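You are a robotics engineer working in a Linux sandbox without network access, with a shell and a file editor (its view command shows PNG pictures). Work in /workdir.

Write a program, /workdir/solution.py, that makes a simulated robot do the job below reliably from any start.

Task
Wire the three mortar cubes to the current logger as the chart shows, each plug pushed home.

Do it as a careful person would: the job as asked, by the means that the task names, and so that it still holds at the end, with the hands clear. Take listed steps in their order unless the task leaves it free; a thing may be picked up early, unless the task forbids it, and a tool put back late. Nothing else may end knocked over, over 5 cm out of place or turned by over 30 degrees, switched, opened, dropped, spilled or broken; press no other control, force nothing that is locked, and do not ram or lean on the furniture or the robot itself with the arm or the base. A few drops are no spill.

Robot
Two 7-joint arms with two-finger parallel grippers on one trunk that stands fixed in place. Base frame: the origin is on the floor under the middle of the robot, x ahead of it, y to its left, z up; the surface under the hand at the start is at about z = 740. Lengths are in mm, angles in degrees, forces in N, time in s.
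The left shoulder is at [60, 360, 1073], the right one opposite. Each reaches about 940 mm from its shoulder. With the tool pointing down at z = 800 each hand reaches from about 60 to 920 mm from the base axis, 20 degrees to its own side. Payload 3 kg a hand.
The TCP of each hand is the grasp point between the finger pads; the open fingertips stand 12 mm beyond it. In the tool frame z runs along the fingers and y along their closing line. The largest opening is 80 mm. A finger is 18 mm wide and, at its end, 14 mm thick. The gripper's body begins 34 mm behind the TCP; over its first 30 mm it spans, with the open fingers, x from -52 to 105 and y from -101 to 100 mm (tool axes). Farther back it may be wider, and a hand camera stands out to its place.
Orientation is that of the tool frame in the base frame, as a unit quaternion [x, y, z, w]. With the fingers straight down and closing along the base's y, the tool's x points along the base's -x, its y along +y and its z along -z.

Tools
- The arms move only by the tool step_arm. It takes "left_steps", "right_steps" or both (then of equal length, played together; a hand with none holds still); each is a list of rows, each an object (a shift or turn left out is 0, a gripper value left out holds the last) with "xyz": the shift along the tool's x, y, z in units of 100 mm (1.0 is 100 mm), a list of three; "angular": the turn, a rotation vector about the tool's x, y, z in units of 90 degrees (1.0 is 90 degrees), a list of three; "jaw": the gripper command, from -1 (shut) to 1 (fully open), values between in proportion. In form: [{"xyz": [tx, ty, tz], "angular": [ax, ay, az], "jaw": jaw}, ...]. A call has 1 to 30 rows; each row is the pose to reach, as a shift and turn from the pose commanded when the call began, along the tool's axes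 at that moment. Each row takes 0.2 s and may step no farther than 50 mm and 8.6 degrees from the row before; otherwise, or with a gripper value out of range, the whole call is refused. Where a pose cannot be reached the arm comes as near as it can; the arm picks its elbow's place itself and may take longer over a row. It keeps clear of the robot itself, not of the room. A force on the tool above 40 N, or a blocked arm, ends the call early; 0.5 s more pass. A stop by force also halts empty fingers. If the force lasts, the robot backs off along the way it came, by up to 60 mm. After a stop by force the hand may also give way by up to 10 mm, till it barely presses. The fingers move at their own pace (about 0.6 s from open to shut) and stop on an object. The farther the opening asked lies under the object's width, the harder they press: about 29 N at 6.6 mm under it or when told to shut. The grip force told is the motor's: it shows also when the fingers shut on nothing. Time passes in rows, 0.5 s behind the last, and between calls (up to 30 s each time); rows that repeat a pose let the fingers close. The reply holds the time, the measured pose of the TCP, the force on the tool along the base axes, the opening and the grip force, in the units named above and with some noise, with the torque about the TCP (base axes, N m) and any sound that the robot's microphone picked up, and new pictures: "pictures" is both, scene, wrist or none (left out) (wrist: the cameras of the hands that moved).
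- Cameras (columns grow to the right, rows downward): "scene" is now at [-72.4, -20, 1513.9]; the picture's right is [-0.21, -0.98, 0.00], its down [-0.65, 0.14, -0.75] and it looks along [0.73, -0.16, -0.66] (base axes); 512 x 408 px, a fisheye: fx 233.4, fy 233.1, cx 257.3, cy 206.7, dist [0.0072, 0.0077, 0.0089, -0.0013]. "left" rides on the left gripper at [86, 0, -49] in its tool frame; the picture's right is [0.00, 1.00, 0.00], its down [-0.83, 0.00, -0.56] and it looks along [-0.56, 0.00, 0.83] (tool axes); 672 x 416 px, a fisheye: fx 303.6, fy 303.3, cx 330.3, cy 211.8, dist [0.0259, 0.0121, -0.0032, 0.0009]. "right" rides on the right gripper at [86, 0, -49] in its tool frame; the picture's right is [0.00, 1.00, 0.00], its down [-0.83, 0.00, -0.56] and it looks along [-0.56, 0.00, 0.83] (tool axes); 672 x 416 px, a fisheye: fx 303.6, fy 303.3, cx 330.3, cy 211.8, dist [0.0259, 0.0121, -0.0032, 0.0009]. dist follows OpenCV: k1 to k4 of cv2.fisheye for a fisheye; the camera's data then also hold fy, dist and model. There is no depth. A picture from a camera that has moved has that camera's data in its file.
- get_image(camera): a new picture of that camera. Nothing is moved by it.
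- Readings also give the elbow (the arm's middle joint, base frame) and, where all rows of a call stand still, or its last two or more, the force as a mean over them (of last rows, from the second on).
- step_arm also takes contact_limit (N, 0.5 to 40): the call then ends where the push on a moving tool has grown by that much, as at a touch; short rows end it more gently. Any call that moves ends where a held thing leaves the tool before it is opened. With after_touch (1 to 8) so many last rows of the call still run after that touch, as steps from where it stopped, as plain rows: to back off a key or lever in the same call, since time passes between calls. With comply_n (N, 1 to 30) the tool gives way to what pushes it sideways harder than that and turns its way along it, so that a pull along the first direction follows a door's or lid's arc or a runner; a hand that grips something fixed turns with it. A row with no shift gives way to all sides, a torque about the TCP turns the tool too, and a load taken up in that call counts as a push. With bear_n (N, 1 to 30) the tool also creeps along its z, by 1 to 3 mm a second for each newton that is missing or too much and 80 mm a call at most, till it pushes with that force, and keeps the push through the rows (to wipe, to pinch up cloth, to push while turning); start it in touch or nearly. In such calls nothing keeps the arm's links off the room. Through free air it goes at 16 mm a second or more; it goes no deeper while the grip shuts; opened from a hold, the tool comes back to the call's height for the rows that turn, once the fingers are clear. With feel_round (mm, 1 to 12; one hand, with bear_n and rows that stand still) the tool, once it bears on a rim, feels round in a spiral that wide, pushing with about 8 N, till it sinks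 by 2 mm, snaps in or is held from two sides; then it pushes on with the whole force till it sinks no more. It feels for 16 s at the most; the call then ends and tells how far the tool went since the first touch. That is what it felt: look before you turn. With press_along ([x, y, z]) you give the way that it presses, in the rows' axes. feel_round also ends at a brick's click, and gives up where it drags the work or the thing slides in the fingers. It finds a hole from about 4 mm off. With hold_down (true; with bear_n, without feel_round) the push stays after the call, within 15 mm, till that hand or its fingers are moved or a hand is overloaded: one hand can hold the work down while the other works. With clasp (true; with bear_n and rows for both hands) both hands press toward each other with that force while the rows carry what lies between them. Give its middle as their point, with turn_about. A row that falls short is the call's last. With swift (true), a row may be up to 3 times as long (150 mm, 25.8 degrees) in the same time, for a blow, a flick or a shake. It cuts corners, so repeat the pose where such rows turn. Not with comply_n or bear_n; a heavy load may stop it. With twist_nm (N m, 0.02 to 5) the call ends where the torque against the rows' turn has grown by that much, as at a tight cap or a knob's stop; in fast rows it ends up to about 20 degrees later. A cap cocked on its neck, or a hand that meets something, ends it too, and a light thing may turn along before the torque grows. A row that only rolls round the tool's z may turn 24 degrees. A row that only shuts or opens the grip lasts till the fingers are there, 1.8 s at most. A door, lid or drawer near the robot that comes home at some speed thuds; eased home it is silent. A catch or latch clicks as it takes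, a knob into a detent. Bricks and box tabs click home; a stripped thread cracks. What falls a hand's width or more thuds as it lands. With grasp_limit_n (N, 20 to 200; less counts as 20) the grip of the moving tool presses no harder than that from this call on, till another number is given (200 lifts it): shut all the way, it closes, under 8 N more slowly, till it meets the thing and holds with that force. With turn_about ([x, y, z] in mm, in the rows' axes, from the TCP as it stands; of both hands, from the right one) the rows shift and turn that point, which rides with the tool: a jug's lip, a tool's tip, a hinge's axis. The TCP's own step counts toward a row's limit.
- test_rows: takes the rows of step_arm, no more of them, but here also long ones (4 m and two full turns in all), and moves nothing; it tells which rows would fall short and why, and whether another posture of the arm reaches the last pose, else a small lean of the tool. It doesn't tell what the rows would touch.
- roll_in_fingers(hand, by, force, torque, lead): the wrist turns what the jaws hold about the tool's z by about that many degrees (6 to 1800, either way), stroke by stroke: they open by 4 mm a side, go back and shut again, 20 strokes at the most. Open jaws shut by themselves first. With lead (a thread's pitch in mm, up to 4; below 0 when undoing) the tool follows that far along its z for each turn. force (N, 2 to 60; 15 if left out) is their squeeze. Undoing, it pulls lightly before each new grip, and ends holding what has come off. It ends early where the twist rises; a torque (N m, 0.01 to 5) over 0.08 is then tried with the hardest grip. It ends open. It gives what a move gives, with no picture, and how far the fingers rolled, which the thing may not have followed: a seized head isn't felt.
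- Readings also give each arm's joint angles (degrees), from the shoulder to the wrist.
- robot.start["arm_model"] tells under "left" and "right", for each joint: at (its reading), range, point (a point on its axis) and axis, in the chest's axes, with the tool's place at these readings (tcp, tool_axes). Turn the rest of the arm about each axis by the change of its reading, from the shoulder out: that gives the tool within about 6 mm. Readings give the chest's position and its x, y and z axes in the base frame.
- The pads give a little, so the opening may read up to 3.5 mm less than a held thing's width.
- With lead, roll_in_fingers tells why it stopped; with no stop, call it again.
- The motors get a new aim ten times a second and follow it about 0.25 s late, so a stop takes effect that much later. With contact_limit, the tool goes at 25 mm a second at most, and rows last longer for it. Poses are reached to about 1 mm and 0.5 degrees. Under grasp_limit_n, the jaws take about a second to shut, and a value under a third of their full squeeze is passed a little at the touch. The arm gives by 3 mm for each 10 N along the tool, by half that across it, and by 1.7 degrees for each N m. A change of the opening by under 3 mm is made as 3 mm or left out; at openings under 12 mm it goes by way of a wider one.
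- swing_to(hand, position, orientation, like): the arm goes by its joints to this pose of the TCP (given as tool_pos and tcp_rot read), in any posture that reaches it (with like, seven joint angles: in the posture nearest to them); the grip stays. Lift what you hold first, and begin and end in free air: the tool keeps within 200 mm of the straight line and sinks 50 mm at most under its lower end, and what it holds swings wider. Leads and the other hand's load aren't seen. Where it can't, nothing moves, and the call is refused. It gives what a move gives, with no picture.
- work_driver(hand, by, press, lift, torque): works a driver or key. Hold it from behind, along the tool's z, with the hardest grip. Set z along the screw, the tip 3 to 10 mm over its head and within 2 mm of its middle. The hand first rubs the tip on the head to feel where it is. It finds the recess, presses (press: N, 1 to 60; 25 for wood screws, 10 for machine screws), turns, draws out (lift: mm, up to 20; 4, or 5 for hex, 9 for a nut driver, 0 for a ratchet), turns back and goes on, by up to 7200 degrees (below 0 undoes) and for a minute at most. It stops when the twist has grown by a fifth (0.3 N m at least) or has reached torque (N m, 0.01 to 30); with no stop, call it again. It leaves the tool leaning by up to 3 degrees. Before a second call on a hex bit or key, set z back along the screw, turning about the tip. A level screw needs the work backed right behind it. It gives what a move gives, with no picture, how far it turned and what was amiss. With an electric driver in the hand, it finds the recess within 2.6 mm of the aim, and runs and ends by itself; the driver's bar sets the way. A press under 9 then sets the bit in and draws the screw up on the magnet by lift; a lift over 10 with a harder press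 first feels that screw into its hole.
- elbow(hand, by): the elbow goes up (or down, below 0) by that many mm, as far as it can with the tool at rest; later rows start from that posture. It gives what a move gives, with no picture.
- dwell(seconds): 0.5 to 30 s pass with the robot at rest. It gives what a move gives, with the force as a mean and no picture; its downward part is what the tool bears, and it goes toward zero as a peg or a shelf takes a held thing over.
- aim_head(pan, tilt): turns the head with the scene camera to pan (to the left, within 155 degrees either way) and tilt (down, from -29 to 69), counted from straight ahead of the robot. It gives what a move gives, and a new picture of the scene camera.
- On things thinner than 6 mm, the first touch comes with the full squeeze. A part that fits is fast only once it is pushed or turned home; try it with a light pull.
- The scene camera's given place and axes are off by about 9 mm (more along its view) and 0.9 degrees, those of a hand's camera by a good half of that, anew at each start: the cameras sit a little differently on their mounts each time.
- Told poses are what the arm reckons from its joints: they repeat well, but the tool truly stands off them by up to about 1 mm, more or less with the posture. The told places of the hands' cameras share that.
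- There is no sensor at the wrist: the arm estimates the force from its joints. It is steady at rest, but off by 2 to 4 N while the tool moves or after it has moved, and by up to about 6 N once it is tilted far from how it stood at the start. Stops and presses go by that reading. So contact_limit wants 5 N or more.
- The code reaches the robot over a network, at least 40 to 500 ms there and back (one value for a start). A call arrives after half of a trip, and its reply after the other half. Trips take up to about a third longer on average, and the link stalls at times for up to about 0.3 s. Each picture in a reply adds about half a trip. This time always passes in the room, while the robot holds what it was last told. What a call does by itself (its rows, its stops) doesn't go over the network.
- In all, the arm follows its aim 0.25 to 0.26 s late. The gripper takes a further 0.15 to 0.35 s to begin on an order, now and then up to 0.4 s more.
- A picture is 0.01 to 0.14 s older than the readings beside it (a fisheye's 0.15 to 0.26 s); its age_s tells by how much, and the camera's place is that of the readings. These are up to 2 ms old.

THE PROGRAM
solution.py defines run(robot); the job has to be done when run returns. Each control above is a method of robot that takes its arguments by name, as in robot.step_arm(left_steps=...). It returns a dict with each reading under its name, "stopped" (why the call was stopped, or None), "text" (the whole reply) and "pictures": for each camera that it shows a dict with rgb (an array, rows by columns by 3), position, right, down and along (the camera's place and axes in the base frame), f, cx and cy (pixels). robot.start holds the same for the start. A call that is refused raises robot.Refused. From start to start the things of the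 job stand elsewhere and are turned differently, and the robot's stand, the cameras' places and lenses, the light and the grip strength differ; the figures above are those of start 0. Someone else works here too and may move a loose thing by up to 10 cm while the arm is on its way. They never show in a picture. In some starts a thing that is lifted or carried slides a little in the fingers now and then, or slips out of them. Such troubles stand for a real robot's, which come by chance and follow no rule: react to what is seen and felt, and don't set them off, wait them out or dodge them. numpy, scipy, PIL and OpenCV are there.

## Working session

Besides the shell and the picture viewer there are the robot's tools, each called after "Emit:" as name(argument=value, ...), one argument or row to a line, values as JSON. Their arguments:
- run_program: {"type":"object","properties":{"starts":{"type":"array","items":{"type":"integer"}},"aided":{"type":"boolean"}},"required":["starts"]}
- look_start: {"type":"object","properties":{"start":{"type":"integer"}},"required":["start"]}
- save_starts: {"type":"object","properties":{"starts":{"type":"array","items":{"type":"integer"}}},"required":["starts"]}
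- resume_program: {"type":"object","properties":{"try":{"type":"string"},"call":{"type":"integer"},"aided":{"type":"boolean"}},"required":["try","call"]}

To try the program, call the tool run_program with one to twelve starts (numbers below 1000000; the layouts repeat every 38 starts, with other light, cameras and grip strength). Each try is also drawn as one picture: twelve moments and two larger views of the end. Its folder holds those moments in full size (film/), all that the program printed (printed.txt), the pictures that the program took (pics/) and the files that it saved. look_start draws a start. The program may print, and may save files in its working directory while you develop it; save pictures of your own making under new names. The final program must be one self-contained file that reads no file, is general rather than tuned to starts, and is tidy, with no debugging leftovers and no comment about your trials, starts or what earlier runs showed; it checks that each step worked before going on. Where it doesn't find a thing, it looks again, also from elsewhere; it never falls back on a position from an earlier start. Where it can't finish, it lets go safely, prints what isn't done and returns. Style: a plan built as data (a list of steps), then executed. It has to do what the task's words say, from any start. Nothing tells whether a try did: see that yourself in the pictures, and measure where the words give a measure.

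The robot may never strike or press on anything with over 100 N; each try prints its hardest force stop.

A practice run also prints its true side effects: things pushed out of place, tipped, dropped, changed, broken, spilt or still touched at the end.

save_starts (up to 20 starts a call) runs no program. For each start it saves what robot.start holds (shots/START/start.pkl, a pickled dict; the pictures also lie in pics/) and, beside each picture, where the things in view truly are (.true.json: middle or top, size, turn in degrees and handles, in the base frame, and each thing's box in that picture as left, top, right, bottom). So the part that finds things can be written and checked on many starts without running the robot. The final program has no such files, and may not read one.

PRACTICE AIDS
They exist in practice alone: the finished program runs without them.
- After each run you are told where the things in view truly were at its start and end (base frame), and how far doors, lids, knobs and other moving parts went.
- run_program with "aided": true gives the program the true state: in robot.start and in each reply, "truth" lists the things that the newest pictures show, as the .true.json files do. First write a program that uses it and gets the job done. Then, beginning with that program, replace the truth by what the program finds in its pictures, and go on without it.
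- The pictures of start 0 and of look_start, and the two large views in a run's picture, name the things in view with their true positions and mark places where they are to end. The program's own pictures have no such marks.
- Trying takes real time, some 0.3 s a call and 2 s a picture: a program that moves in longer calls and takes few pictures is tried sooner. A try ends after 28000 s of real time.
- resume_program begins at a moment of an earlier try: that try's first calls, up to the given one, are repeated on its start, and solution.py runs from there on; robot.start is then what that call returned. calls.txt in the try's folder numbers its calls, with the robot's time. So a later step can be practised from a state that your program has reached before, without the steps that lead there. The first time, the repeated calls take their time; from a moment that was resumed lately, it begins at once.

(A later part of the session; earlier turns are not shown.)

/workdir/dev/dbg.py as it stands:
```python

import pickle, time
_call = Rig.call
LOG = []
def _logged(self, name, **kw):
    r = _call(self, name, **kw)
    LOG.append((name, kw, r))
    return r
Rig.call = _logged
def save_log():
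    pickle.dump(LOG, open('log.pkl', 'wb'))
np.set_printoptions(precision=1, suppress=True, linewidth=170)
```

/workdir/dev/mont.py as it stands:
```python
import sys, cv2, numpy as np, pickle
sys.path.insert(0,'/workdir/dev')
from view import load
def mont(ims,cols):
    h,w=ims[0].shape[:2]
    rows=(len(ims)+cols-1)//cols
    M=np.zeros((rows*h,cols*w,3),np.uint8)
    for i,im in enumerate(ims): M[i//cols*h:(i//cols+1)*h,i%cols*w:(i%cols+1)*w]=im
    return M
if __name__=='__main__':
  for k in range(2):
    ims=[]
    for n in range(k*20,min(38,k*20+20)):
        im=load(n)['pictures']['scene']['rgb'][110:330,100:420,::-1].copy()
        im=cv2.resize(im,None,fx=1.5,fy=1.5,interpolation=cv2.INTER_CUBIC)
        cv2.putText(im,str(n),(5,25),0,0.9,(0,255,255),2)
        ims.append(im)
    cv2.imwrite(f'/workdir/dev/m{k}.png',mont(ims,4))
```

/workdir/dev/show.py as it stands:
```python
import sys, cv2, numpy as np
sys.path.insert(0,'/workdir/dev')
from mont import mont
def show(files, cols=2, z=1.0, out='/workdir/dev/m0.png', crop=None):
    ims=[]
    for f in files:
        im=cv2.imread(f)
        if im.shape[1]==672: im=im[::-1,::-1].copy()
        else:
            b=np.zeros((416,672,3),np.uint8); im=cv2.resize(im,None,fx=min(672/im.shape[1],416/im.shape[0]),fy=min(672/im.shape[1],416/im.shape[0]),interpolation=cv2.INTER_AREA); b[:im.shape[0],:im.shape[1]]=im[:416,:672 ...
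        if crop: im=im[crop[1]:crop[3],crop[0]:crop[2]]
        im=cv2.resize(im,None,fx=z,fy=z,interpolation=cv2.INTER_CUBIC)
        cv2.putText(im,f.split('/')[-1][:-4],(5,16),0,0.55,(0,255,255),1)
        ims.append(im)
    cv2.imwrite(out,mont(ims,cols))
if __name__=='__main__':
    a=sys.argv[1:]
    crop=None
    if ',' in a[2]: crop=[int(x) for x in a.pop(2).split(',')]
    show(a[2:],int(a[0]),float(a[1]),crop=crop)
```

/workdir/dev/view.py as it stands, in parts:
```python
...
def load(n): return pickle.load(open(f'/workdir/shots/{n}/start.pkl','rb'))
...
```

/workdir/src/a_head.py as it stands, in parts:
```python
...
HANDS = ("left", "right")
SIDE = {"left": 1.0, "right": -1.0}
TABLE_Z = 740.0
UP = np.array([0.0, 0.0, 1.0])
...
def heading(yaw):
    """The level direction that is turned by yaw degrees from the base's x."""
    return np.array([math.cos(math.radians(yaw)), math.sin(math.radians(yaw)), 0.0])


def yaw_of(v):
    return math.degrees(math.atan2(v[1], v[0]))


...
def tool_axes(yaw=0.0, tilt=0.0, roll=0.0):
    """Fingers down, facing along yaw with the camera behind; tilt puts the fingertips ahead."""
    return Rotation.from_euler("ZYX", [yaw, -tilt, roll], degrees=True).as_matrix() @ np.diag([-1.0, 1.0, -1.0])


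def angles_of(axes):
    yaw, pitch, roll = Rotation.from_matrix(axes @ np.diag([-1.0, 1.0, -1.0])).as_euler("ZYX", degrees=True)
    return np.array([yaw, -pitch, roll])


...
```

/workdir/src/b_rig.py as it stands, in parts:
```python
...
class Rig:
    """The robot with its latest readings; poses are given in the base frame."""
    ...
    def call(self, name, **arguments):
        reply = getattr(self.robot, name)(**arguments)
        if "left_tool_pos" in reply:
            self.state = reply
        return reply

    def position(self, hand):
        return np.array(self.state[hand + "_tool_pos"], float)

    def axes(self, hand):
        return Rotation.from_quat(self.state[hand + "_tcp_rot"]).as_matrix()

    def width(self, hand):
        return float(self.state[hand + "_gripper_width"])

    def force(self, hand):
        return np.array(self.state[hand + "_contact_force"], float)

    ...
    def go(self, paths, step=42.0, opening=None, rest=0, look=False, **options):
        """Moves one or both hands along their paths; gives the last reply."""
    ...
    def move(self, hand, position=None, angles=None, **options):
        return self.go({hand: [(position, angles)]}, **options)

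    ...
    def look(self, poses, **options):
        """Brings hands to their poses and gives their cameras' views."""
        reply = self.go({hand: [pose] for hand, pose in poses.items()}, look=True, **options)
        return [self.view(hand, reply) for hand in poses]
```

```bash
cd /workdir && cat >> dev/dbg.py <<'E'
NOTES = open('notes.txt', 'w')
def note(*a):
    print(*a, file=NOTES, flush=True)
E
cat > dev/e3.py <<'E'

def run(robot):
    rig = Rig(robot); h='left'
    def st(tag, r=None):
        r = r or rig.state
        note(tag, 't', r['t'], rig.position(h), angles_of(rig.axes(h)), 'F', rig.force(h), 'w', rig.width(h), r[h+'_grip_force'], r['stopped'], [l for l in r['text'].split('\n') if not l.startswith(('left_','right_','chest','head','t:','left joints'))])
    c = np.array([461., 8, 745.5]); yaw = -84; d = heading(yaw); T = 10
    g = c - 11*d  # pad centre on the plug axis
    zt = TABLE_Z + 12*math.cos(math.radians(T)) + 9*math.sin(math.radians(T)) + 1.0
    tcp = g + UP*(zt-745.5) - d*(zt-745.5)*math.tan(math.radians(T))
    rig.go({'right': [((450,-380,1000),(0,0,0))], h: [(tcp+70*UP,(yaw,T,0))]}, opening=30, look=True); st('above')
    rig.move(h, tcp+8*UP, (yaw,T,0), step=20, rest=1); st('low')
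    rig.move(h, tcp-5*UP, (yaw,T,0), step=2, contact_limit=5); st('touch')
    rig.move(h, tcp, (yaw,T,0), step=2, look=True); st('grasp pose')
    rig.move(h, opening=0, rest=5, look=True); st('closed')
    p0, R0 = rig.position(h), rig.axes(h)
    tip_t = R0.T @ (c + 24*d - p0); ax_t = R0.T @ d
    note('tip in tool', tip_t, ax_t)
    rig.move(h, tcp+70*UP, look=True, step=25); st('lifted')
    S = np.array([698.5,173.,799.8]); sy=-3.3; n = heading(sy); R = tool_axes(sy,T,0); lat = heading(sy+90)
    def at(depth, a=0, b=0): return S + depth*n + a*lat + b*UP - R@tip_t
    rig.go({h: [(at(-70)+20*UP,(sy,T,0)), (at(-60),None)], 'right': [((560,-60,900),(60,20,0))]}, look=True); st('front')
    rig.go({h: [(at(-4),(sy,T,0))], 'right': [((600,-20,870),(60,20,0))]}, look=True, step=20); st('near')
    rig.move(h, at(-4), (sy,T,0), rest=2); st('near')
    for dep in range(-2, 27, 2):
        rig.move(h, at(dep), (sy,T,0), rest=2); st(f'dep {dep} {(rig.position(h)-at(0))@n:.1f}')
        if rig.force(h)@n < -27: break
    rig.go({h:[(None,None)],'right':[(None,None)]}, look=True)
    for dep in (18,16,14,12,10,6,2,-4):
        rig.move(h, at(dep), (sy,T,0), rest=2); st(f'out {dep} {(rig.position(h)-at(0))@n:.1f}')
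    rig.go({h:[(None,None)],'right':[(None,None)]}, look=True)
    for a,b in ((1,0),(2,0),(3,0),(-1,0),(-2,0),(-3,0),(0,1),(0,2),(0,3),(0,-1),(0,-2),(0,-3)):
        rig.move(h, at(-4,a,b), (sy,T,0), rest=1); rig.move(h, at(-4,a,b), (sy,T,0), rest=1)
        rig.move(h, at(14,a,b), (sy,T,0), step=2.5, contact_limit=8); st(f'try {a} {b} {(rig.position(h)-at(0))@n:.1f}')
        rig.move(h, at(-4,a,b), (sy,T,0), step=6)
    rig.go({h:[(None,None)],'right':[(None,None)]}, look=True)
    rig.move(h, at(-2,2.5,2.5), (sy,T,0), rest=1)
    rig.call('step_arm', left_steps=[{}]*10, bear_n=25, feel_round=4, press_along=(rig.axes(h).T@n).tolist(), pictures='none'); st(f'feel {(rig.position(h)-at(0))@n:.1f}')
    rig.move(h, opening=24, rest=4); st('open')
    rig.go({h:[(rig.position(h)+60*UP-20*n,None)],'right':[(None,None)]}, look=True); st('end')
    save_log()
E
cat src/a_head.py src/b_rig.py dev/dbg.py dev/e3.py > solution.py
```

```text
(no output)
```

Emit:
run_program(
  starts=[0],
)

```text
start 0: the program ran to its end; ended at 127 s after 87 calls; force stops 0; side effects: none; picture: runs/005_start0/film.png
truly, at the start (base frame, mm): red lead middle [423.0, 198.0, 742.0]; red plug middle [421.0, 4.0, 746.0], turned 6.0 degrees; red plug middle [461.0, 8.0, 746.0], turned 6.0 degrees; black lead middle [524.0, 205.0, 742.0]; black plug middle [515.0, 12.0, 746.0], turned 3.0 degrees; black plug middle [555.0, 14.0, 746.0], turned 3.0 degrees; red lead middle [624.0, 194.0, 742.0]; red plug middle [610.0, 11.0, 746.0], turned -14.0 degrees; red plug middle [648.0, 1.0, 746.0], turned -14.0 degrees; black lead middle [537.0, -249.0, 742.0]; black plug middle [520.0, -56.0, 746.0], turned -1.0 degrees; black plug middle [560.0, -56.0, 746.0],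 turned 0.0 degrees; red lead middle [512.0, -339.0, 743.0]; red plug middle [509.0, -145.0, 746.0], turned -5.0 degrees; red plug middle [549.0, -149.0, 746.0], turned -5.0 degrees; black lead middle [598.0, -373.0, 742.0]
truly, at the end (base frame, mm): red lead middle [472.0, 220.0, 752.0]; red plug middle [421.0, 4.0, 746.0], turned -172.0 degrees; red plug middle [703.0, 174.0, 800.0], turned -80.0 degrees; black lead middle [524.0, 205.0, 742.0]; black plug middle [515.0, 12.0, 746.0], turned 3.0 degrees; black plug middle [555.0, 14.0, 746.0], turned 3.0 degrees; red lead middle [624.0, 194.0, 742.0]; red plug middle [610.0, 11.0, 746.0], turned -14.0 degrees; red plug middle [648.0, 1.0, 746.0], turned -14.0 degrees; black lead middle [537.0, -249.0, 742.0]; black plug middle [520.0, -56.0, 746.0], turned -1.0 degrees; black plug middle [560.0, -56.0, 746.0], turned 0.0 degrees; red lead middle [512.0, -339.0, 743.0]; red plug middle [549.0, -149.0, 746.0], turned -5.0 degrees; black lead middle [598.0, -373.0, 742.0]; black plug middle [629.0, -182.0, 746.0], turned -3.0 degrees
```

```bash
cd /workdir; r=$(ls -d runs/* | tail -1); cat $r/notes.txt | sed 's/ None \[\]//' | cut -c1-330; ls $r/pics/*.png | xargs -n1 basename | tr '\n' ' '
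```

```text
above t 3.2 [459.5  20.9 824.6] [-83.9   9.9  -0. ] F [-0.8  1.1  1.7] w 29.6 0.1 None ["right joints allow a turn about the tool's z of: [170.0, -250.0]"]
low t 5.1 [459.4  20.5 762.2] [-83.8   9.9  -0. ] F [-1.   0.   1.8] w 29.6 0.0
touch t 7.2 [460.3  20.1 754. ] [-84.2   9.9  -0. ] F [-1.3  0.7  2.8] w 29.6 0.0 stopped in row 7 (left hand): the force on the tool changed by as much as was asked; the commanded pose now lies on the row's line, as far along as the tool got ["stopped in row 7 (left hand): the force on the tool changed by as much as was asked; 
grasp pose t 8.3 [459.3  20.4 754. ] [-84.2   9.9  -0. ] F [-0.9  0.7  1.5] w 29.6 0.2
closed t 10.8 [459.5  21.  754.3] [-84.   10.3  -0.1] F [-0.7  0.6  1.7] w 10.1 29.3
tip in tool [-34.9   0.1  15.3] [-1.  -0.   0.2]
lifted t 12.4 [459.8  20.2 824.4] [-83.9  10.3  -0.1] F [ 0.3  0.3 -1.1] w 10.1 28.9
front t 15.8 [601.6 178.5 809.9] [-3.5 10.2  0.1] F [-0.8 -0.7 -0.5] w 10.1 28.9 None ["right joints allow a turn about the tool's z of: [190.0, -220.0]"]
near t 17.6 [657.5 174.8 808.4] [-3.6 10.2  0.1] F [0.  0.  0.5] w 10.1 28.7 None ["right joints allow a turn about the tool's z of: [190.0, -220.0]"]
near t 19.1 [657.4 174.7 808.4] [-3.1  9.6  0.1] F [-1.1 -0.5  0.1] w 10.1 29.3
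dep -2 -1.9 t 20.4 [659.6 175.5 809.3] [-3.1 10.2  0. ] F [-1.1  0.2 -0.9] w 10.1 28.8
dep 0 -0.1 t 21.6 [661.4 175.5 809.2] [-3.4 10.1 -0.4] F [-0.8  2.1  0.4] w 10.1 29.0
dep 2 2.6 t 22.9 [664.1 175.4 808.8] [-3.  10.   0.3] F [ 0.3  4.5 -0.2] w 10.1 29.2
dep 4 3.3 t 24.2 [664.8 175.2 808.8] [-3.2  9.9 -0.1] F [-1.2  6.9  0.6] w 10.1 28.7
dep 6 5.2 t 25.4 [666.7 175.2 808.8] [-3.2  9.8 -0.1] F [-4.5  7.1  2.5] w 10.1 29.0
dep 8 7.9 t 26.7 [669.4 175.1 808.7] [-3.2 10.2  0.1] F [-3.2  6.6  1.4] w 10.1 29.6
dep 10 10.1 t 28.0 [671.6 174.6 808.4] [-3.1 10.2  0. ] F [-5.7  8.2  1.4] w 10.1 28.7
dep 12 11.2 t 29.3 [672.7 174.2 809. ] [-3.6  9.6  0.3] F [-8.5  8.6  1.8] w 10.1 29.5
dep 14 12.9 t 30.6 [674.3 173.  808.8] [-3.7  9.8 -0.1] F [-9.5  5.7  1.4] w 10.1 28.9
dep 16 16.6 t 31.8 [678.  172.7 808.7] [-3.3 10.3  0.1] F [-10.8   4.4   0.9] w 10.1 29.1
dep 18 18.4 t 33.1 [679.8 173.  809.1] [-3.2 10.1 -0.1] F [-10.5   1.3   2.3] w 10.1 29.0
dep 20 19.9 t 34.4 [681.4 173.9 809.3] [-3.2 10.3  0.1] F [-8.7  1.3  3.2] w 10.1 28.6
dep 22 22.4 t 35.7 [683.9 174.2 809.5] [-3.4  9.7  0.5] F [-9.4  0.2  2.6] w 10.1 28.8
dep 24 23.5 t 37.0 [685.  173.9 809.5] [-2.8 10.3  0.3] F [-12.8   1.4   4.7] w 10.1 28.9
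dep 26 24.4 t 38.2 [685.9 173.2 809.7] [-3.  10.   0.1] F [-18.8   3.3   7.8] w 10.1 29.0
out 18 23.6 t 40.8 [685.1 173.5 809.8] [-3.9 10.3  0.4] F [-1.3  0.   5.3] w 10.1 28.5
out 16 17.8 t 42.0 [679.3 173.6 809.4] [-3.8 10.  -0.5] F [ 3.9 -1.8  6.2] w 10.1 28.8
out 14 14.1 t 43.3 [675.6 173.9 808.8] [-3.3 10.2 -0.9] F [ 5.1 -1.8  5.6] w 10.1 28.9
out 12 11.1 t 44.6 [672.6 174.  808.6] [-3.2  9.9 -0.3] F [ 2.7 -1.8  4.5] w 10.1 28.6
out 10 10.4 t 45.9 [671.9 173.9 808.8] [-3.2 10.  -0.3] F [ 4.  -1.7  3.8] w 10.1 29.0
out 6 4.4 t 47.2 [665.9 174.3 808.4] [-3.4  9.8  0.2] F [ 1.1 -1.7  4.4] w 10.1 29.1
out 2 0.8 t 48.4 [662.4 177.  805.3] [-3.4  9.8  0.2] F [-1.4  0.2  1.7] w 10.1 28.8
out -4 -4.2 t 49.8 [657.3 175.1 808.1] [-3.4  9.8  0.2] F [-0.4 -0.1  0.8] w 10.1 29.1
try 1 0 12.3 t 55.5 [673.8 174.7 808. ] [-3.1 10.  -0.1] F [-5.4 -0.5  1.1] w 10.1 28.8
try 2 0 9.7 t 61.1 [671.3 175.6 808.3] [-3.4  9.9 -0.2] F [ 0.6 -0.4 -3.7] w 10.1 29.0 stopped in row 8 (left hand): the force on the tool changed by as much as was asked; the commanded pose now lies on the row's line, as far along as the tool got ["stopped in row 8 (left hand): the force on the tool changed by as much as was as
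try 3 0 9.9 t 67.0 [671.5 176.  808.6] [-3.6 10.   0.1] F [ 2.2 -1.1 -2.3] w 10.1 28.8 stopped in row 8 (left hand): the force on the tool changed by as much as was asked; the commanded pose now lies on the row's line, as far along as the tool got ["stopped in row 8 (left hand): the force on the tool changed by as much as was as
try -1 0 2.1 t 72.3 [663.5 173.3 809.1] [-3.1 10.   0.2] F [-1.9  0.4  0. ] w 10.1 28.8 stopped in row 5 (left hand): the force on the tool changed by as much as was asked; the commanded pose now lies on the row's line, as far along as the tool got ["stopped in row 5 (left hand): the force on the tool changed by as much as was a
try -2 0 3.3 t 77.5 [664.7 172.3 809.2] [-2.9 10.3 -0.5] F [ 0.1 -0.1 -1.3] w 10.1 29.0 stopped in row 6 (left hand): the force on the tool changed by as much as was asked; the commanded pose now lies on the row's line, as far along as the tool got ["stopped in row 6 (left hand): the force on the tool changed by as much as was a
try -3 0 5.6 t 82.6 [667.  172.6 808.5] [-3.4 10.2 -0.3] F [-1.5  0.5 -0.7] w 10.1 29.2 stopped in row 7 (left hand): the force on the tool changed by as much as was asked; the commanded pose now lies on the row's line, as far along as the tool got ["stopped in row 7 (left hand): the force on the tool changed by as much as was a
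try 0 1 6.6 t 88.1 [668.1 175.1 809.7] [-3.4 10.1  0.2] F [-0.5  0.7 -1.1] w 10.1 29.3 stopped in row 8 (left hand): the force on the tool changed by as much as was asked; the commanded pose now lies on the row's line, as far along as the tool got ["stopped in row 8 (left hand): the force on the tool changed by as much as was as
try 0 2 6.1 t 93.6 [667.6 174.1 810.8] [-3.2 10.1  0.2] F [-0.8 -1.6 -1.1] w 10.1 28.7 stopped in row 7 (left hand): the force on the tool changed by as much as was asked; the commanded pose now lies on the row's line, as far along as the tool got ["stopped in row 7 (left hand): the force on the tool changed by as much as was as
try 0 3 6.6 t 98.7 [668.1 174.4 811.9] [-3.2 10.1  0.2] F [-1.6  0.8  2.1] w 10.1 29.1 stopped in row 6 (left hand): the force on the tool changed by as much as was asked; the commanded pose now lies on the row's line, as far along as the tool got ["stopped in row 6 (left hand): the force on the tool changed by as much as was as
try 0 -1 13.2 t 104.2 [674.8 175.7 808.2] [-3.1 10.  -0.3] F [-4.9  1.6  1.7] w 10.1 28.8
try 0 -2 7.9 t 109.7 [669.5 175.5 806.7] [-3.4  9.8  0.2] F [-1.6  1.1 -0.4] w 10.1 28.7 stopped in row 7 (left hand): the force on the tool changed by as much as was asked; the commanded pose now lies on the row's line, as far along as the tool got ["stopped in row 7 (left hand): the force on the tool changed by as much as was 
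try 0 -3 7.4 t 115.0 [668.9 174.8 805.3] [-3.3 10.2  0.1] F [-2.7  0.7  1.2] w 10.1 28.8 stopped in row 7 (left hand): the force on the tool changed by as much as was asked; the commanded pose now lies on the row's line, as far along as the tool got ["stopped in row 7 (left hand): the force on the tool changed by as much as was 
feel 29.1 t 123.8 [690.6 173.6 808.9] [-3.5  8.   2.4] F [-0.7  0.4 -0.6] w 10.1 29.5 stopped in row 10 (left hand): it sank and bears again, or is held from two sides; the commanded pose is now the measured one ['the left tool went since the first touch: [20.7, -3.6, -1.7]', 'heard: snap', 'stopped in row 10 (left hand): it san
open t 125.7 [690.5 173.5 808.9] [-3.5  8.   2.4] F [-0.3  0.9  1. ] w 24.2 0.1
end t 126.9 [671.  175.3 868.6] [-3.5  8.   2.4] F [0.5 0.5 0.7] w 24.2 0.0 None ["right joints allow a turn about the tool's z of: [190.0, -220.0]"]
000_left.png 000_right.png 000_scene.png 001_left.png 001_right.png 005_left.png 006_left.png 008_left.png 009_left.png 009_right.png 010_left.png 010_right.png 032_left.png 032_right.png 043_left.png 043_right.png 104_left.png 104_right.png 109_left.png 109_right.png 
```

```bash
cd /workdir && P=runs/005_start0/pics; python3 dev/show.py 3 1.0 $P/006_left.png $P/008_left.png $P/009_left.png $P/010_left.png $P/032_left.png $P/043_left.png $P/010_right.png $P/032_right.png $P/109_right.png
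```

```text
(no output)
```

View /workdir/dev/m0.png

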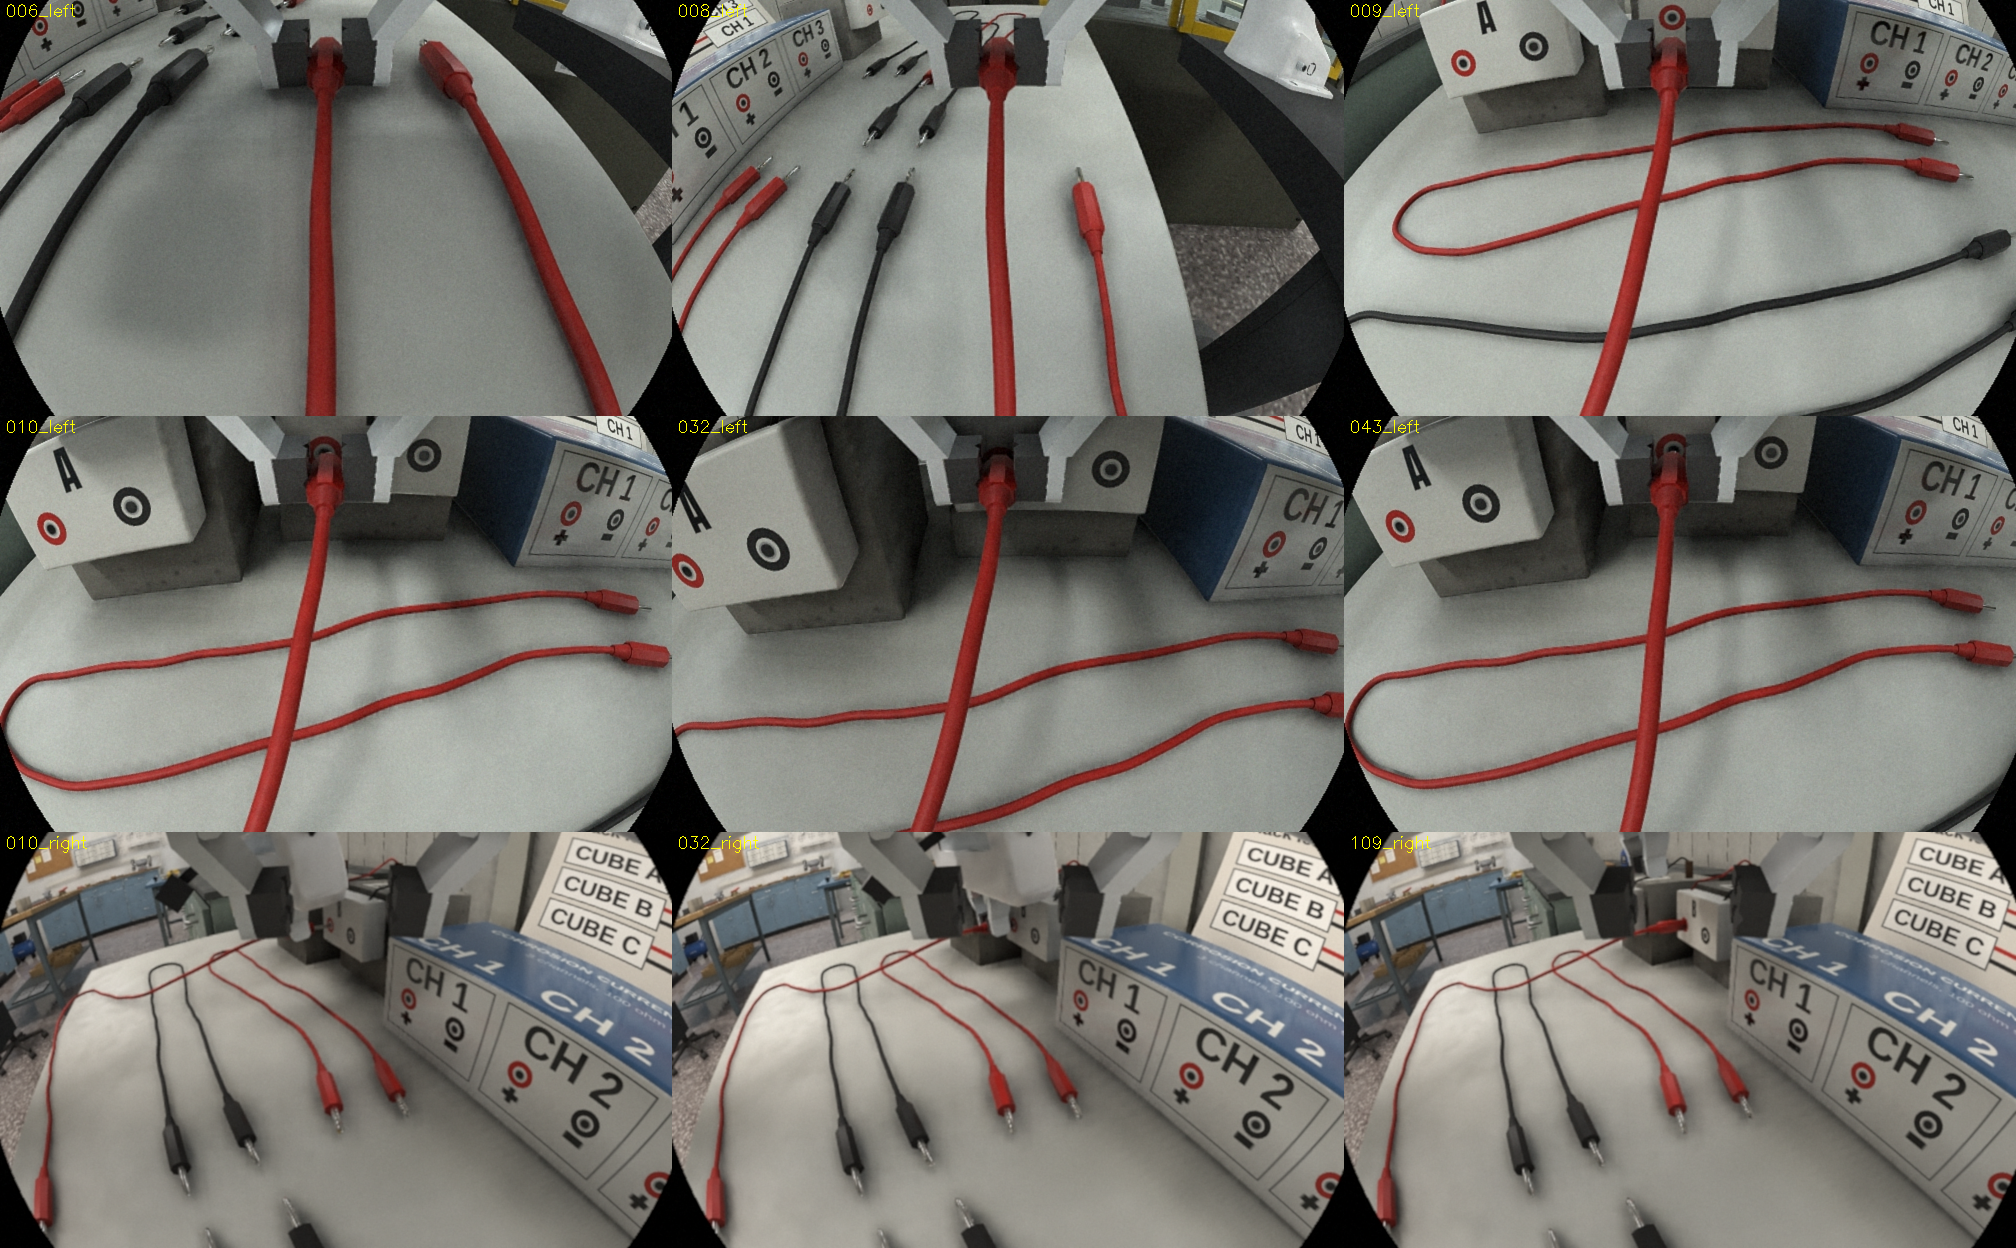

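```bash
cd /workdir && P=runs/005_start0/pics; python3 dev/show.py 4 3.5 255,0,395,130 $P/006_left.png $P/009_left.png $P/010_left.png $P/032_left.png $P/043_left.png $P/104_left.png $P/010_right.png $P/032_right.png $P/043_right.png $P/104_right.png $P/109_right.png $P/109_left.png; cat runs/005_start0/notes.txt | grep feel
```

```text
feel 29.1 t 123.8 [690.6 173.6 808.9] [-3.5  8.   2.4] F [-0.7  0.4 -0.6] w 10.1 29.5 stopped in row 10 (left hand): it sank and bears again, or is held from two sides; the commanded pose is now the measured one ['the left tool went since the first touch: [20.7, -3.6, -1.7]', 'heard: snap', 'stopped in row 10 (left hand): it sank and bears again, or is held from two sides; the commanded pose is now the measured one']
```

View /workdir/dev/m0.png

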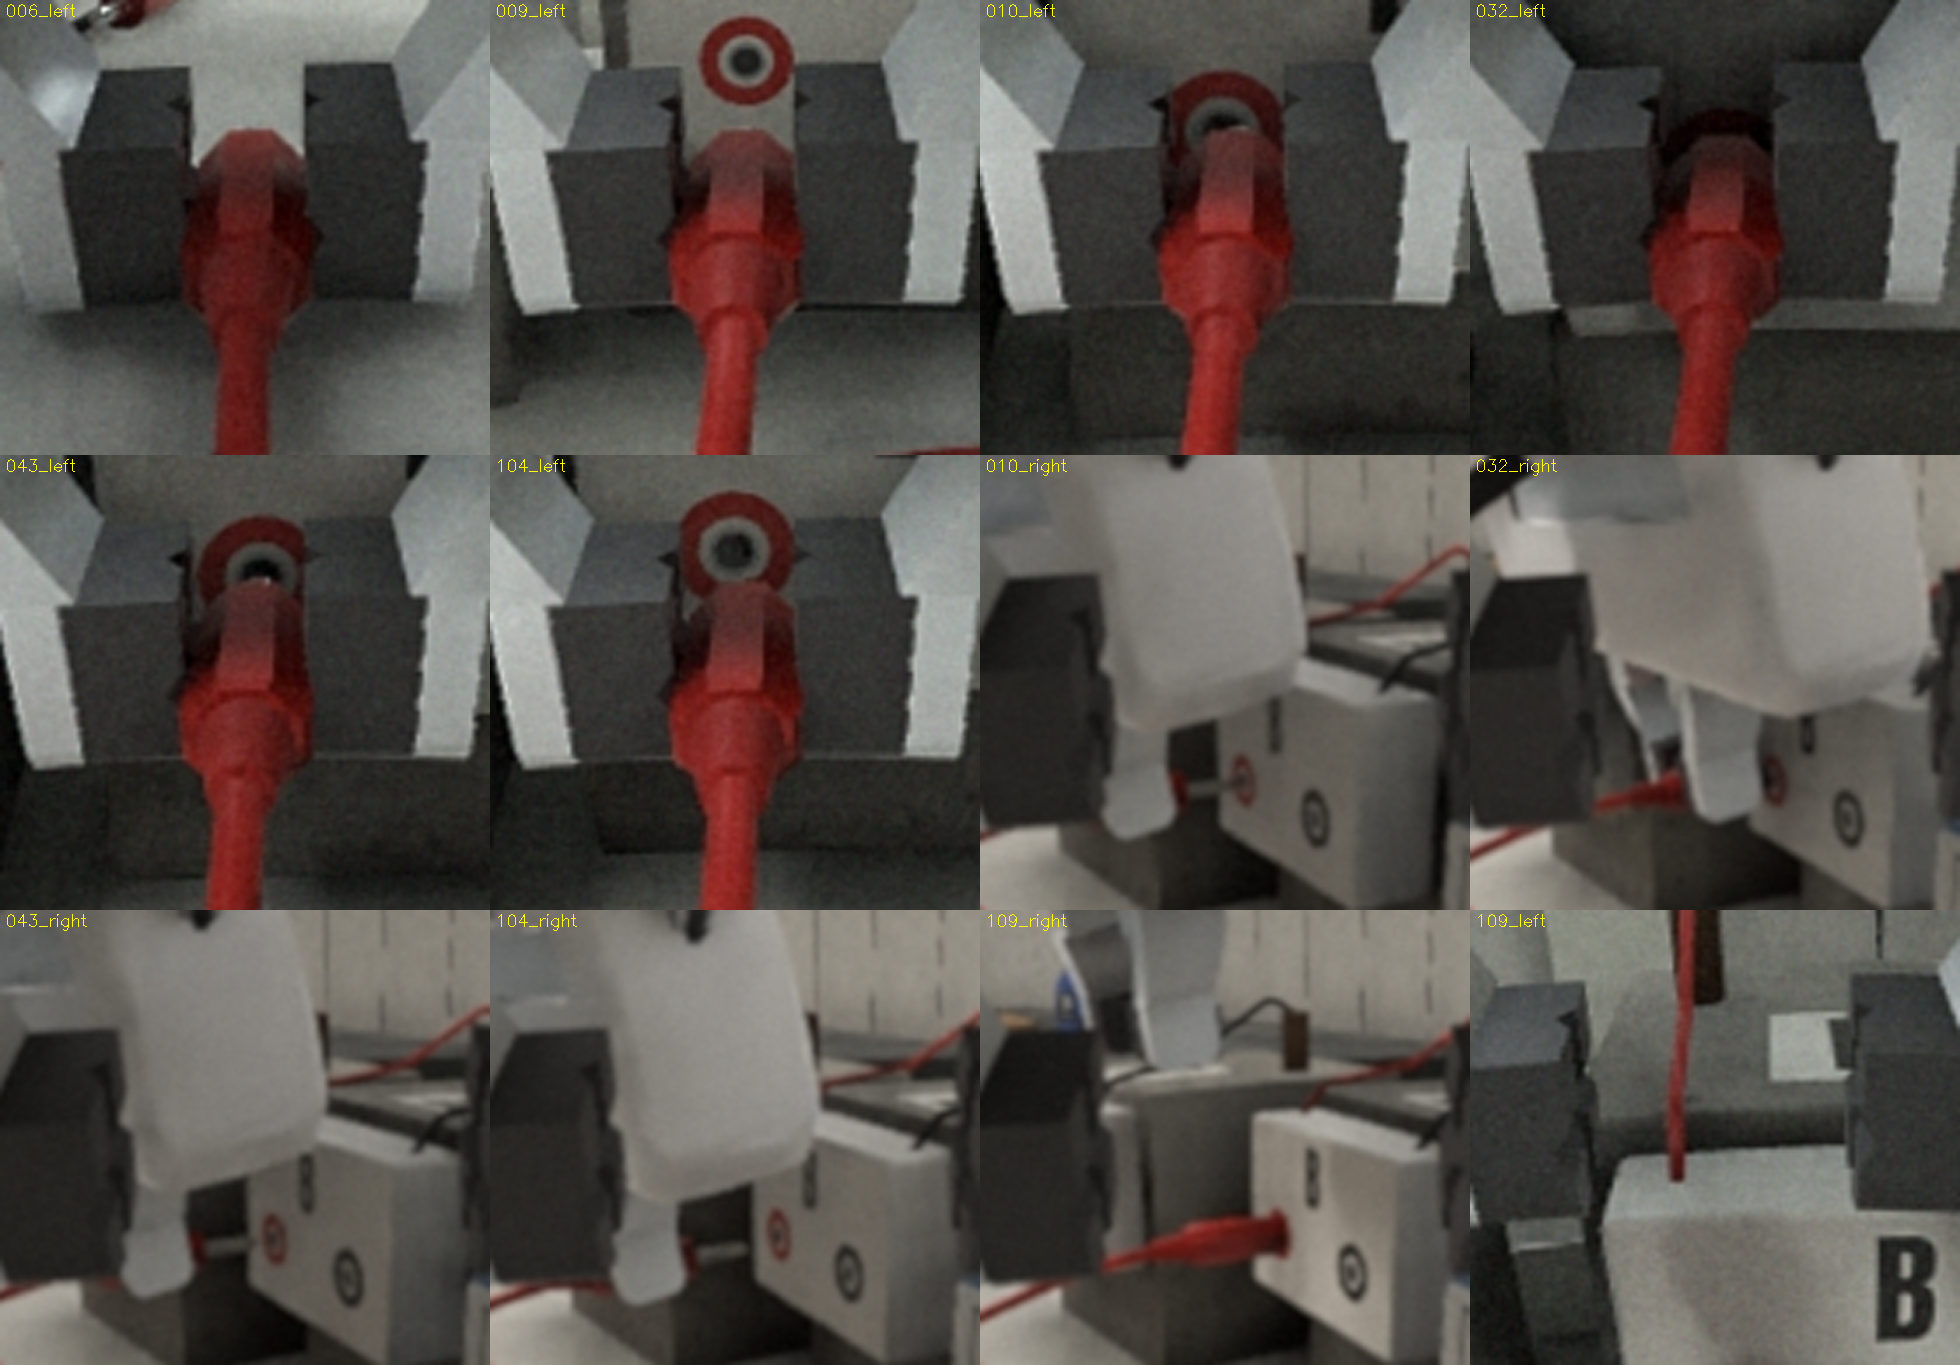

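```bash
cd /workdir && python3 - <<'E'
import pickle
d={s:pickle.load(open(f'dev/cal{s}.pkl','rb'))[0].round(1).tolist() for s in (5,17)}
import numpy as np
key={s:pickle.load(open(f'shots/{s}/start.pkl','rb'))['left_tool_pos'] for s in d}
open('dev/e4.py','w').write(f"D={d}\nKEY={key}\n"+'''
def run(robot):
    rig = Rig(robot)
    s=min(KEY,key=lambda k:np.linalg.norm(np.array(KEY[k])-robot.start['left_tool_pos']))
    P=np.array(D[s])
    for name,h,i in (('A','left',0),('B','left',2),('L','right',6),('C','right',10)):
        o='right' if h=='left' else 'left'
        m=(P[i]+P[i+1])/2; yaw=yaw_of(P[i]-P[i+1])-90; n=heading(yaw)
        p=m-n*25+UP*5
        rig.go({h:[(p-30*n+100*UP,(yaw,22,0)),(p,None)],o:[((450,380*SIDE[o],1000),(0,0,0))]},opening=0,look=True)
        s_=''
        for k in range(1,24):
            rig.move(h,p+n*5*k,(yaw,22,0),rest=1)
            s_+=f"{(rig.position(h)-m)@n:.0f}:{-rig.force(h)@n:.0f} "
            if -rig.force(h)@n>24 or rig.state['stopped']: break
        note(name,s_)
        rig.go({h:[(p-20*n+120*UP,(0,0,0))]},opening=80,look=True)
    rig.look({h: ((P[6][0]-100, 200 * SIDE[h], 1050), (0, 0, 0)) for h in HANDS})
    save_log()
''')
E
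cat src/a_head.py src/b_rig.py dev/dbg.py dev/e4.py > solution.py
```

```text
(no output)
```

Emit:
run_program(
  starts=[5,17],
)

```text
start 5: the program ran to its end; ended at 57 s after 48 calls; force stops 1, the hardest at 50 N; side effects: none; picture: runs/006_start5/film.png
truly, at the start (base frame, mm): red lead middle [411.0, 235.0, 742.0]; red plug middle [401.0, 42.0, 746.0], turned 3.0 degrees; red plug middle [441.0, 44.0, 746.0], turned 3.0 degrees; black lead middle [580.0, 232.0, 742.0]; black plug middle [502.0, 55.0, 746.0], turned -17.0 degrees; black plug middle [540.0, 42.0, 746.0], turned -17.0 degrees; red lead middle [668.0, 284.0, 785.0]; red plug middle [597.0, 131.0, 746.0], turned -30.0 degrees; red plug middle [631.0, 110.0, 746.0], turned -26.0 degrees; black lead middle [425.0, -305.0, 742.0]; black plug middle [399.0, -113.0, 746.0], turned 2.0 degrees; black plug middle [439.0, -112.0, 746.0], turned 2.0 degrees; red lead middle [616.0, -316.0, 742.0]; red plug middle [510.0, -155.0, 746.0], turned 28.0 degrees; red plug middle [545.0, -136.0, 746.0], turned 28.0 degrees; black lead middle [640.0, -230.0, 743.0]
truly, at the end (base frame, mm): red lead middle [411.0, 235.0, 742.0]; red plug middle [401.0, 42.0, 746.0], turned 3.0 degrees; red plug middle [441.0, 44.0, 746.0], turned 3.0 degrees; black lead middle [580.0, 232.0, 742.0]; black plug middle [502.0, 55.0, 746.0], turned -17.0 degrees; black plug middle [540.0, 42.0, 746.0], turned -17.0 degrees; red lead middle [681.0, 286.0, 780.0]; red plug middle [597.0, 131.0, 746.0], turned -30.0 degrees; red plug middle [631.0, 110.0, 746.0], turned -30.0 degrees; black lead middle [425.0, -305.0, 742.0]; black plug middle [399.0, -113.0, 746.0], turned 2.0 degrees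; black plug middle [439.0, -112.0, 746.0], turned 2.0 degrees; red lead middle [616.0, -316.0, 742.0]; red plug middle [510.0, -155.0, 746.0], turned 28.0 degrees; red plug middle [545.0, -136.0, 746.0], turned 28.0 degrees; black lead middle [640.0, -230.0, 743.0]

start 17: the program ran to its end; ended at 50 s after 39 calls; force stops 4, the hardest at 619 N; side effects: none; picture: runs/006_start17/film.png
truly, at the start (base frame, mm): red lead middle [556.0, 233.0, 743.0]; red plug middle [492.0, 49.0, 746.0], turned -11.0 degrees; red plug middle [531.0, 42.0, 746.0], turned -13.0 degrees; black lead middle [621.0, 265.0, 742.0]; black plug middle [616.0, 76.0, 746.0], turned 2.0 degrees; black plug middle [658.0, 71.0, 746.0], turned 14.0 degrees; red lead middle [644.0, 131.0, 742.0]; red plug middle [628.0, -62.0, 746.0], turned 24.0 degrees; red plug middle [665.0, -47.0, 746.0], turned 24.0 degrees; black lead middle [537.0, -319.0, 743.0]; black plug middle [488.0, -137.0, 746.0], turned -2.0 degrees; black plug middle [525.0, -124.0, 746.0], turned 11.0 degrees; red lead middle [488.0, -371.0, 743.0]; red plug middle [563.0, -194.0, 746.0], turned -114.0 degrees; red plug middle [600.0, -212.0, 746.0], turned -30.0 degrees; black lead middle [641.0, -313.0, 742.0]
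truly, at the end (base frame, mm): red lead middle [556.0, 233.0, 743.0]; red plug middle [492.0, 49.0, 746.0], turned -11.0 degrees; red plug middle [531.0, 42.0, 746.0], turned -13.0 degrees; black lead middle [621.0, 265.0, 742.0]; black plug middle [616.0, 76.0, 746.0], turned 2.0 degrees; black plug middle [658.0, 71.0, 746.0], turned 14.0 degrees; red lead middle [644.0, 131.0, 742.0]; red plug middle [628.0, -62.0, 746.0], turned 24.0 degrees; red plug middle [665.0, -47.0, 746.0], turned 24.0 degrees; black lead middle [537.0, -319.0, 743.0]; black plug middle [488.0, -137.0, 746.0], turned -2.0 degrees; black plug middle [525.0, -124.0, 746.0], turned 11.0 degrees; red lead middle [488.0, -371.0, 743.0]; red plug middle [563.0, -194.0, 746.0], turned -114.0 degrees; red plug middle [600.0, -212.0, 746.0], turned -30.0 degrees; black lead middle [641.0, -313.0, 742.0]
```

```bash
cd /workdir; cat runs/006*/notes.txt; python3 dev/show.py 2 1.0 $(ls runs/006_start5/pics/*.png | tail -n 2) $(ls runs/006_start17/pics/*.png | tail -n 2)
```

```text
A -19:2 -15:0 -12:7 -9:18 -8:7 
B -20:0 -15:2 -12:9 -11:22 -11:3 
L -21:1 -14:1 -12:7 -8:14 -0:14 5:14 9:14 14:17 15:4 
C -20:1 -14:1 -12:6 -4:5 -0:7 5:8 10:8 15:7 20:6 23:10 25:27 
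A -20:0 -15:1 -12:6 -5:7 -1:8 7:5 9:5 15:7 20:8 25:7 29:7 36:8 40:7 45:8 47:15 48:34 
B -19:2 -16:2 -11:7 -10:21 -10:2 
L -20:1 -15:1 -12:6 -9:12 -0:14 4:16 10:17 10:29 
C -20:0 -16:-0 -12:7 -5:6 -0:6 5:7 10:8 16:7 18:9 20:25 
```

View /workdir/dev/m0.png

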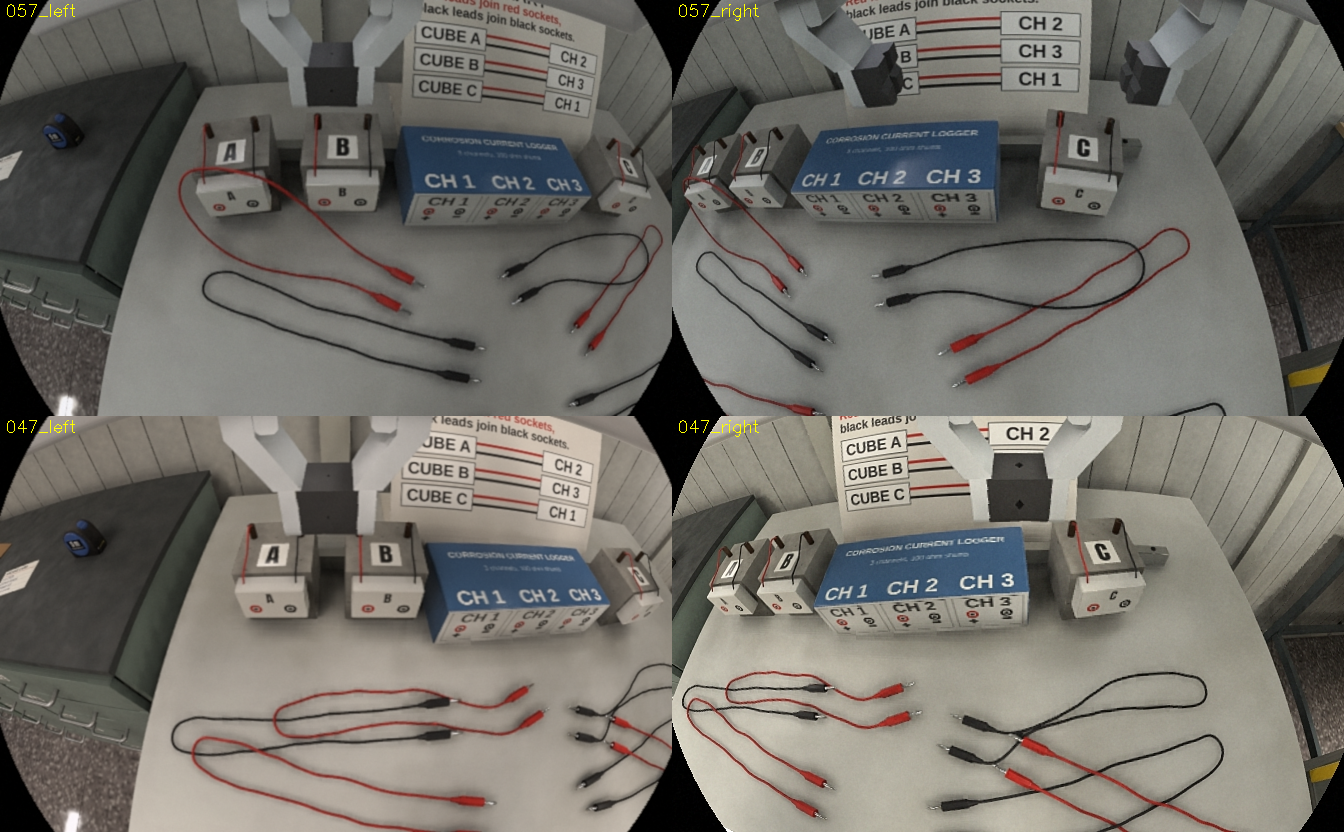

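```bash
cd /workdir; python3 - <<'E'
import pickle
for s in (17,5):
  L=pickle.load(open(f'runs/006_start{s}/log.pkl','rb'))
  for i,(n,kw,r) in enumerate(L):
    if r['stopped'] :
        for j in (i-1,i):
            r=L[j][2]; h='left' if 'left_steps' in L[i][1] else 'right'
            print(s,j+1,h,r[h+'_tool_pos'],r[h+'_contact_force'],r[h+'_joint angles'],r['stopped'])
        print([l for l in r['text'].split('\n') if not l.startswith(('left_','right_','chest','head','t:','left joints','stopped'))])
E
```

```text
17 5 left [746.7, 276.3, 801.6] [-18.6, 2.4, 0.4] [10.3, 41.8, -4.2, 108.0, -10.7, 9.4, 22.2] None
17 6 left [747.3, 279.3, 801.7] [-7.7, 3.4, 3.5] [9.4, 41.8, -3.4, 107.7, -10.6, 10.2, 21.1] stopped in row 2 (left hand): the force on the tool passed its limit at 210 N (the readings are from after the stop); the commanded pose is now the measured one
['stops so far: 1, the hardest at 210 N']
17 12 left [748.3, 142.0, 802.5] [-21.9, 1.3, 1.1] [18.7, 45.5, -2.0, 99.5, -18.2, 15.4, 34.3] None
17 13 left [748.5, 140.9, 796.7] [-3.4, 0.6, 1.5] [18.7, 46.3, -1.7, 98.6, -17.9, 16.6, 33.8] stopped in row 2 (left hand): the force on the tool passed its limit at 54 N (the readings are from after the stop); the commanded pose is now the measured one
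['stops so far: 2, the hardest at 210 N']
17 23 right [737.0, -79.4, 786.8] [-18.5, 5.7, 2.1] [20.1, 48.9, 1.6, 96.1, -21.2, 14.6, 31.3] None
17 24 right [738.4, -78.5, 786.1] [-3.8, 0.4, 2.6] [21.0, 49.2, 0.6, 95.8, -21.3, 14.2, 32.3] stopped in row 2 (right hand): the force on the tool passed its limit at 64 N (the readings are from after the stop); the commanded pose is now the measured one
["right joints allow a turn about the tool's z of: [140.0, -260.0]", 'stops so far: 3, the hardest at 210 N']
17 37 right [743.2, -322.4, 803.0] [-27.7, 1.2, -0.4] [-4.3, 41.0, 7.1, 109.8, -3.9, 9.0, -7.2] None
17 38 right [741.9, -321.1, 817.4] [-3.9, 0.0, 0.8] [-0.9, 38.5, 3.8, 111.0, -4.5, 10.0, -4.3] stopped in row 2 (right hand): the force on the tool passed its limit at 619 N (the readings are from after the stop); the commanded pose is now the measured one
["right joints allow a turn about the tool's z of: [170.0, -240.0]", 'stops so far: 4, the hardest at 619 N']
5 23 left [698.3, 193.1, 802.2] [-20.9, -1.2, 0.3] [2.7, 39.0, 8.7, 111.8, -47.9, 11.6, 53.5] None
5 24 left [698.3, 193.3, 801.8] [-2.4, 0.2, -0.4] [1.5, 39.1, 10.3, 111.7, -46.3, 12.9, 51.3] stopped in row 2 (left hand): the force on the tool passed its limit at 50 N (the readings are from after the stop); the commanded pose is now the measured one
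['stops so far: 1, the hardest at 50 N']
```

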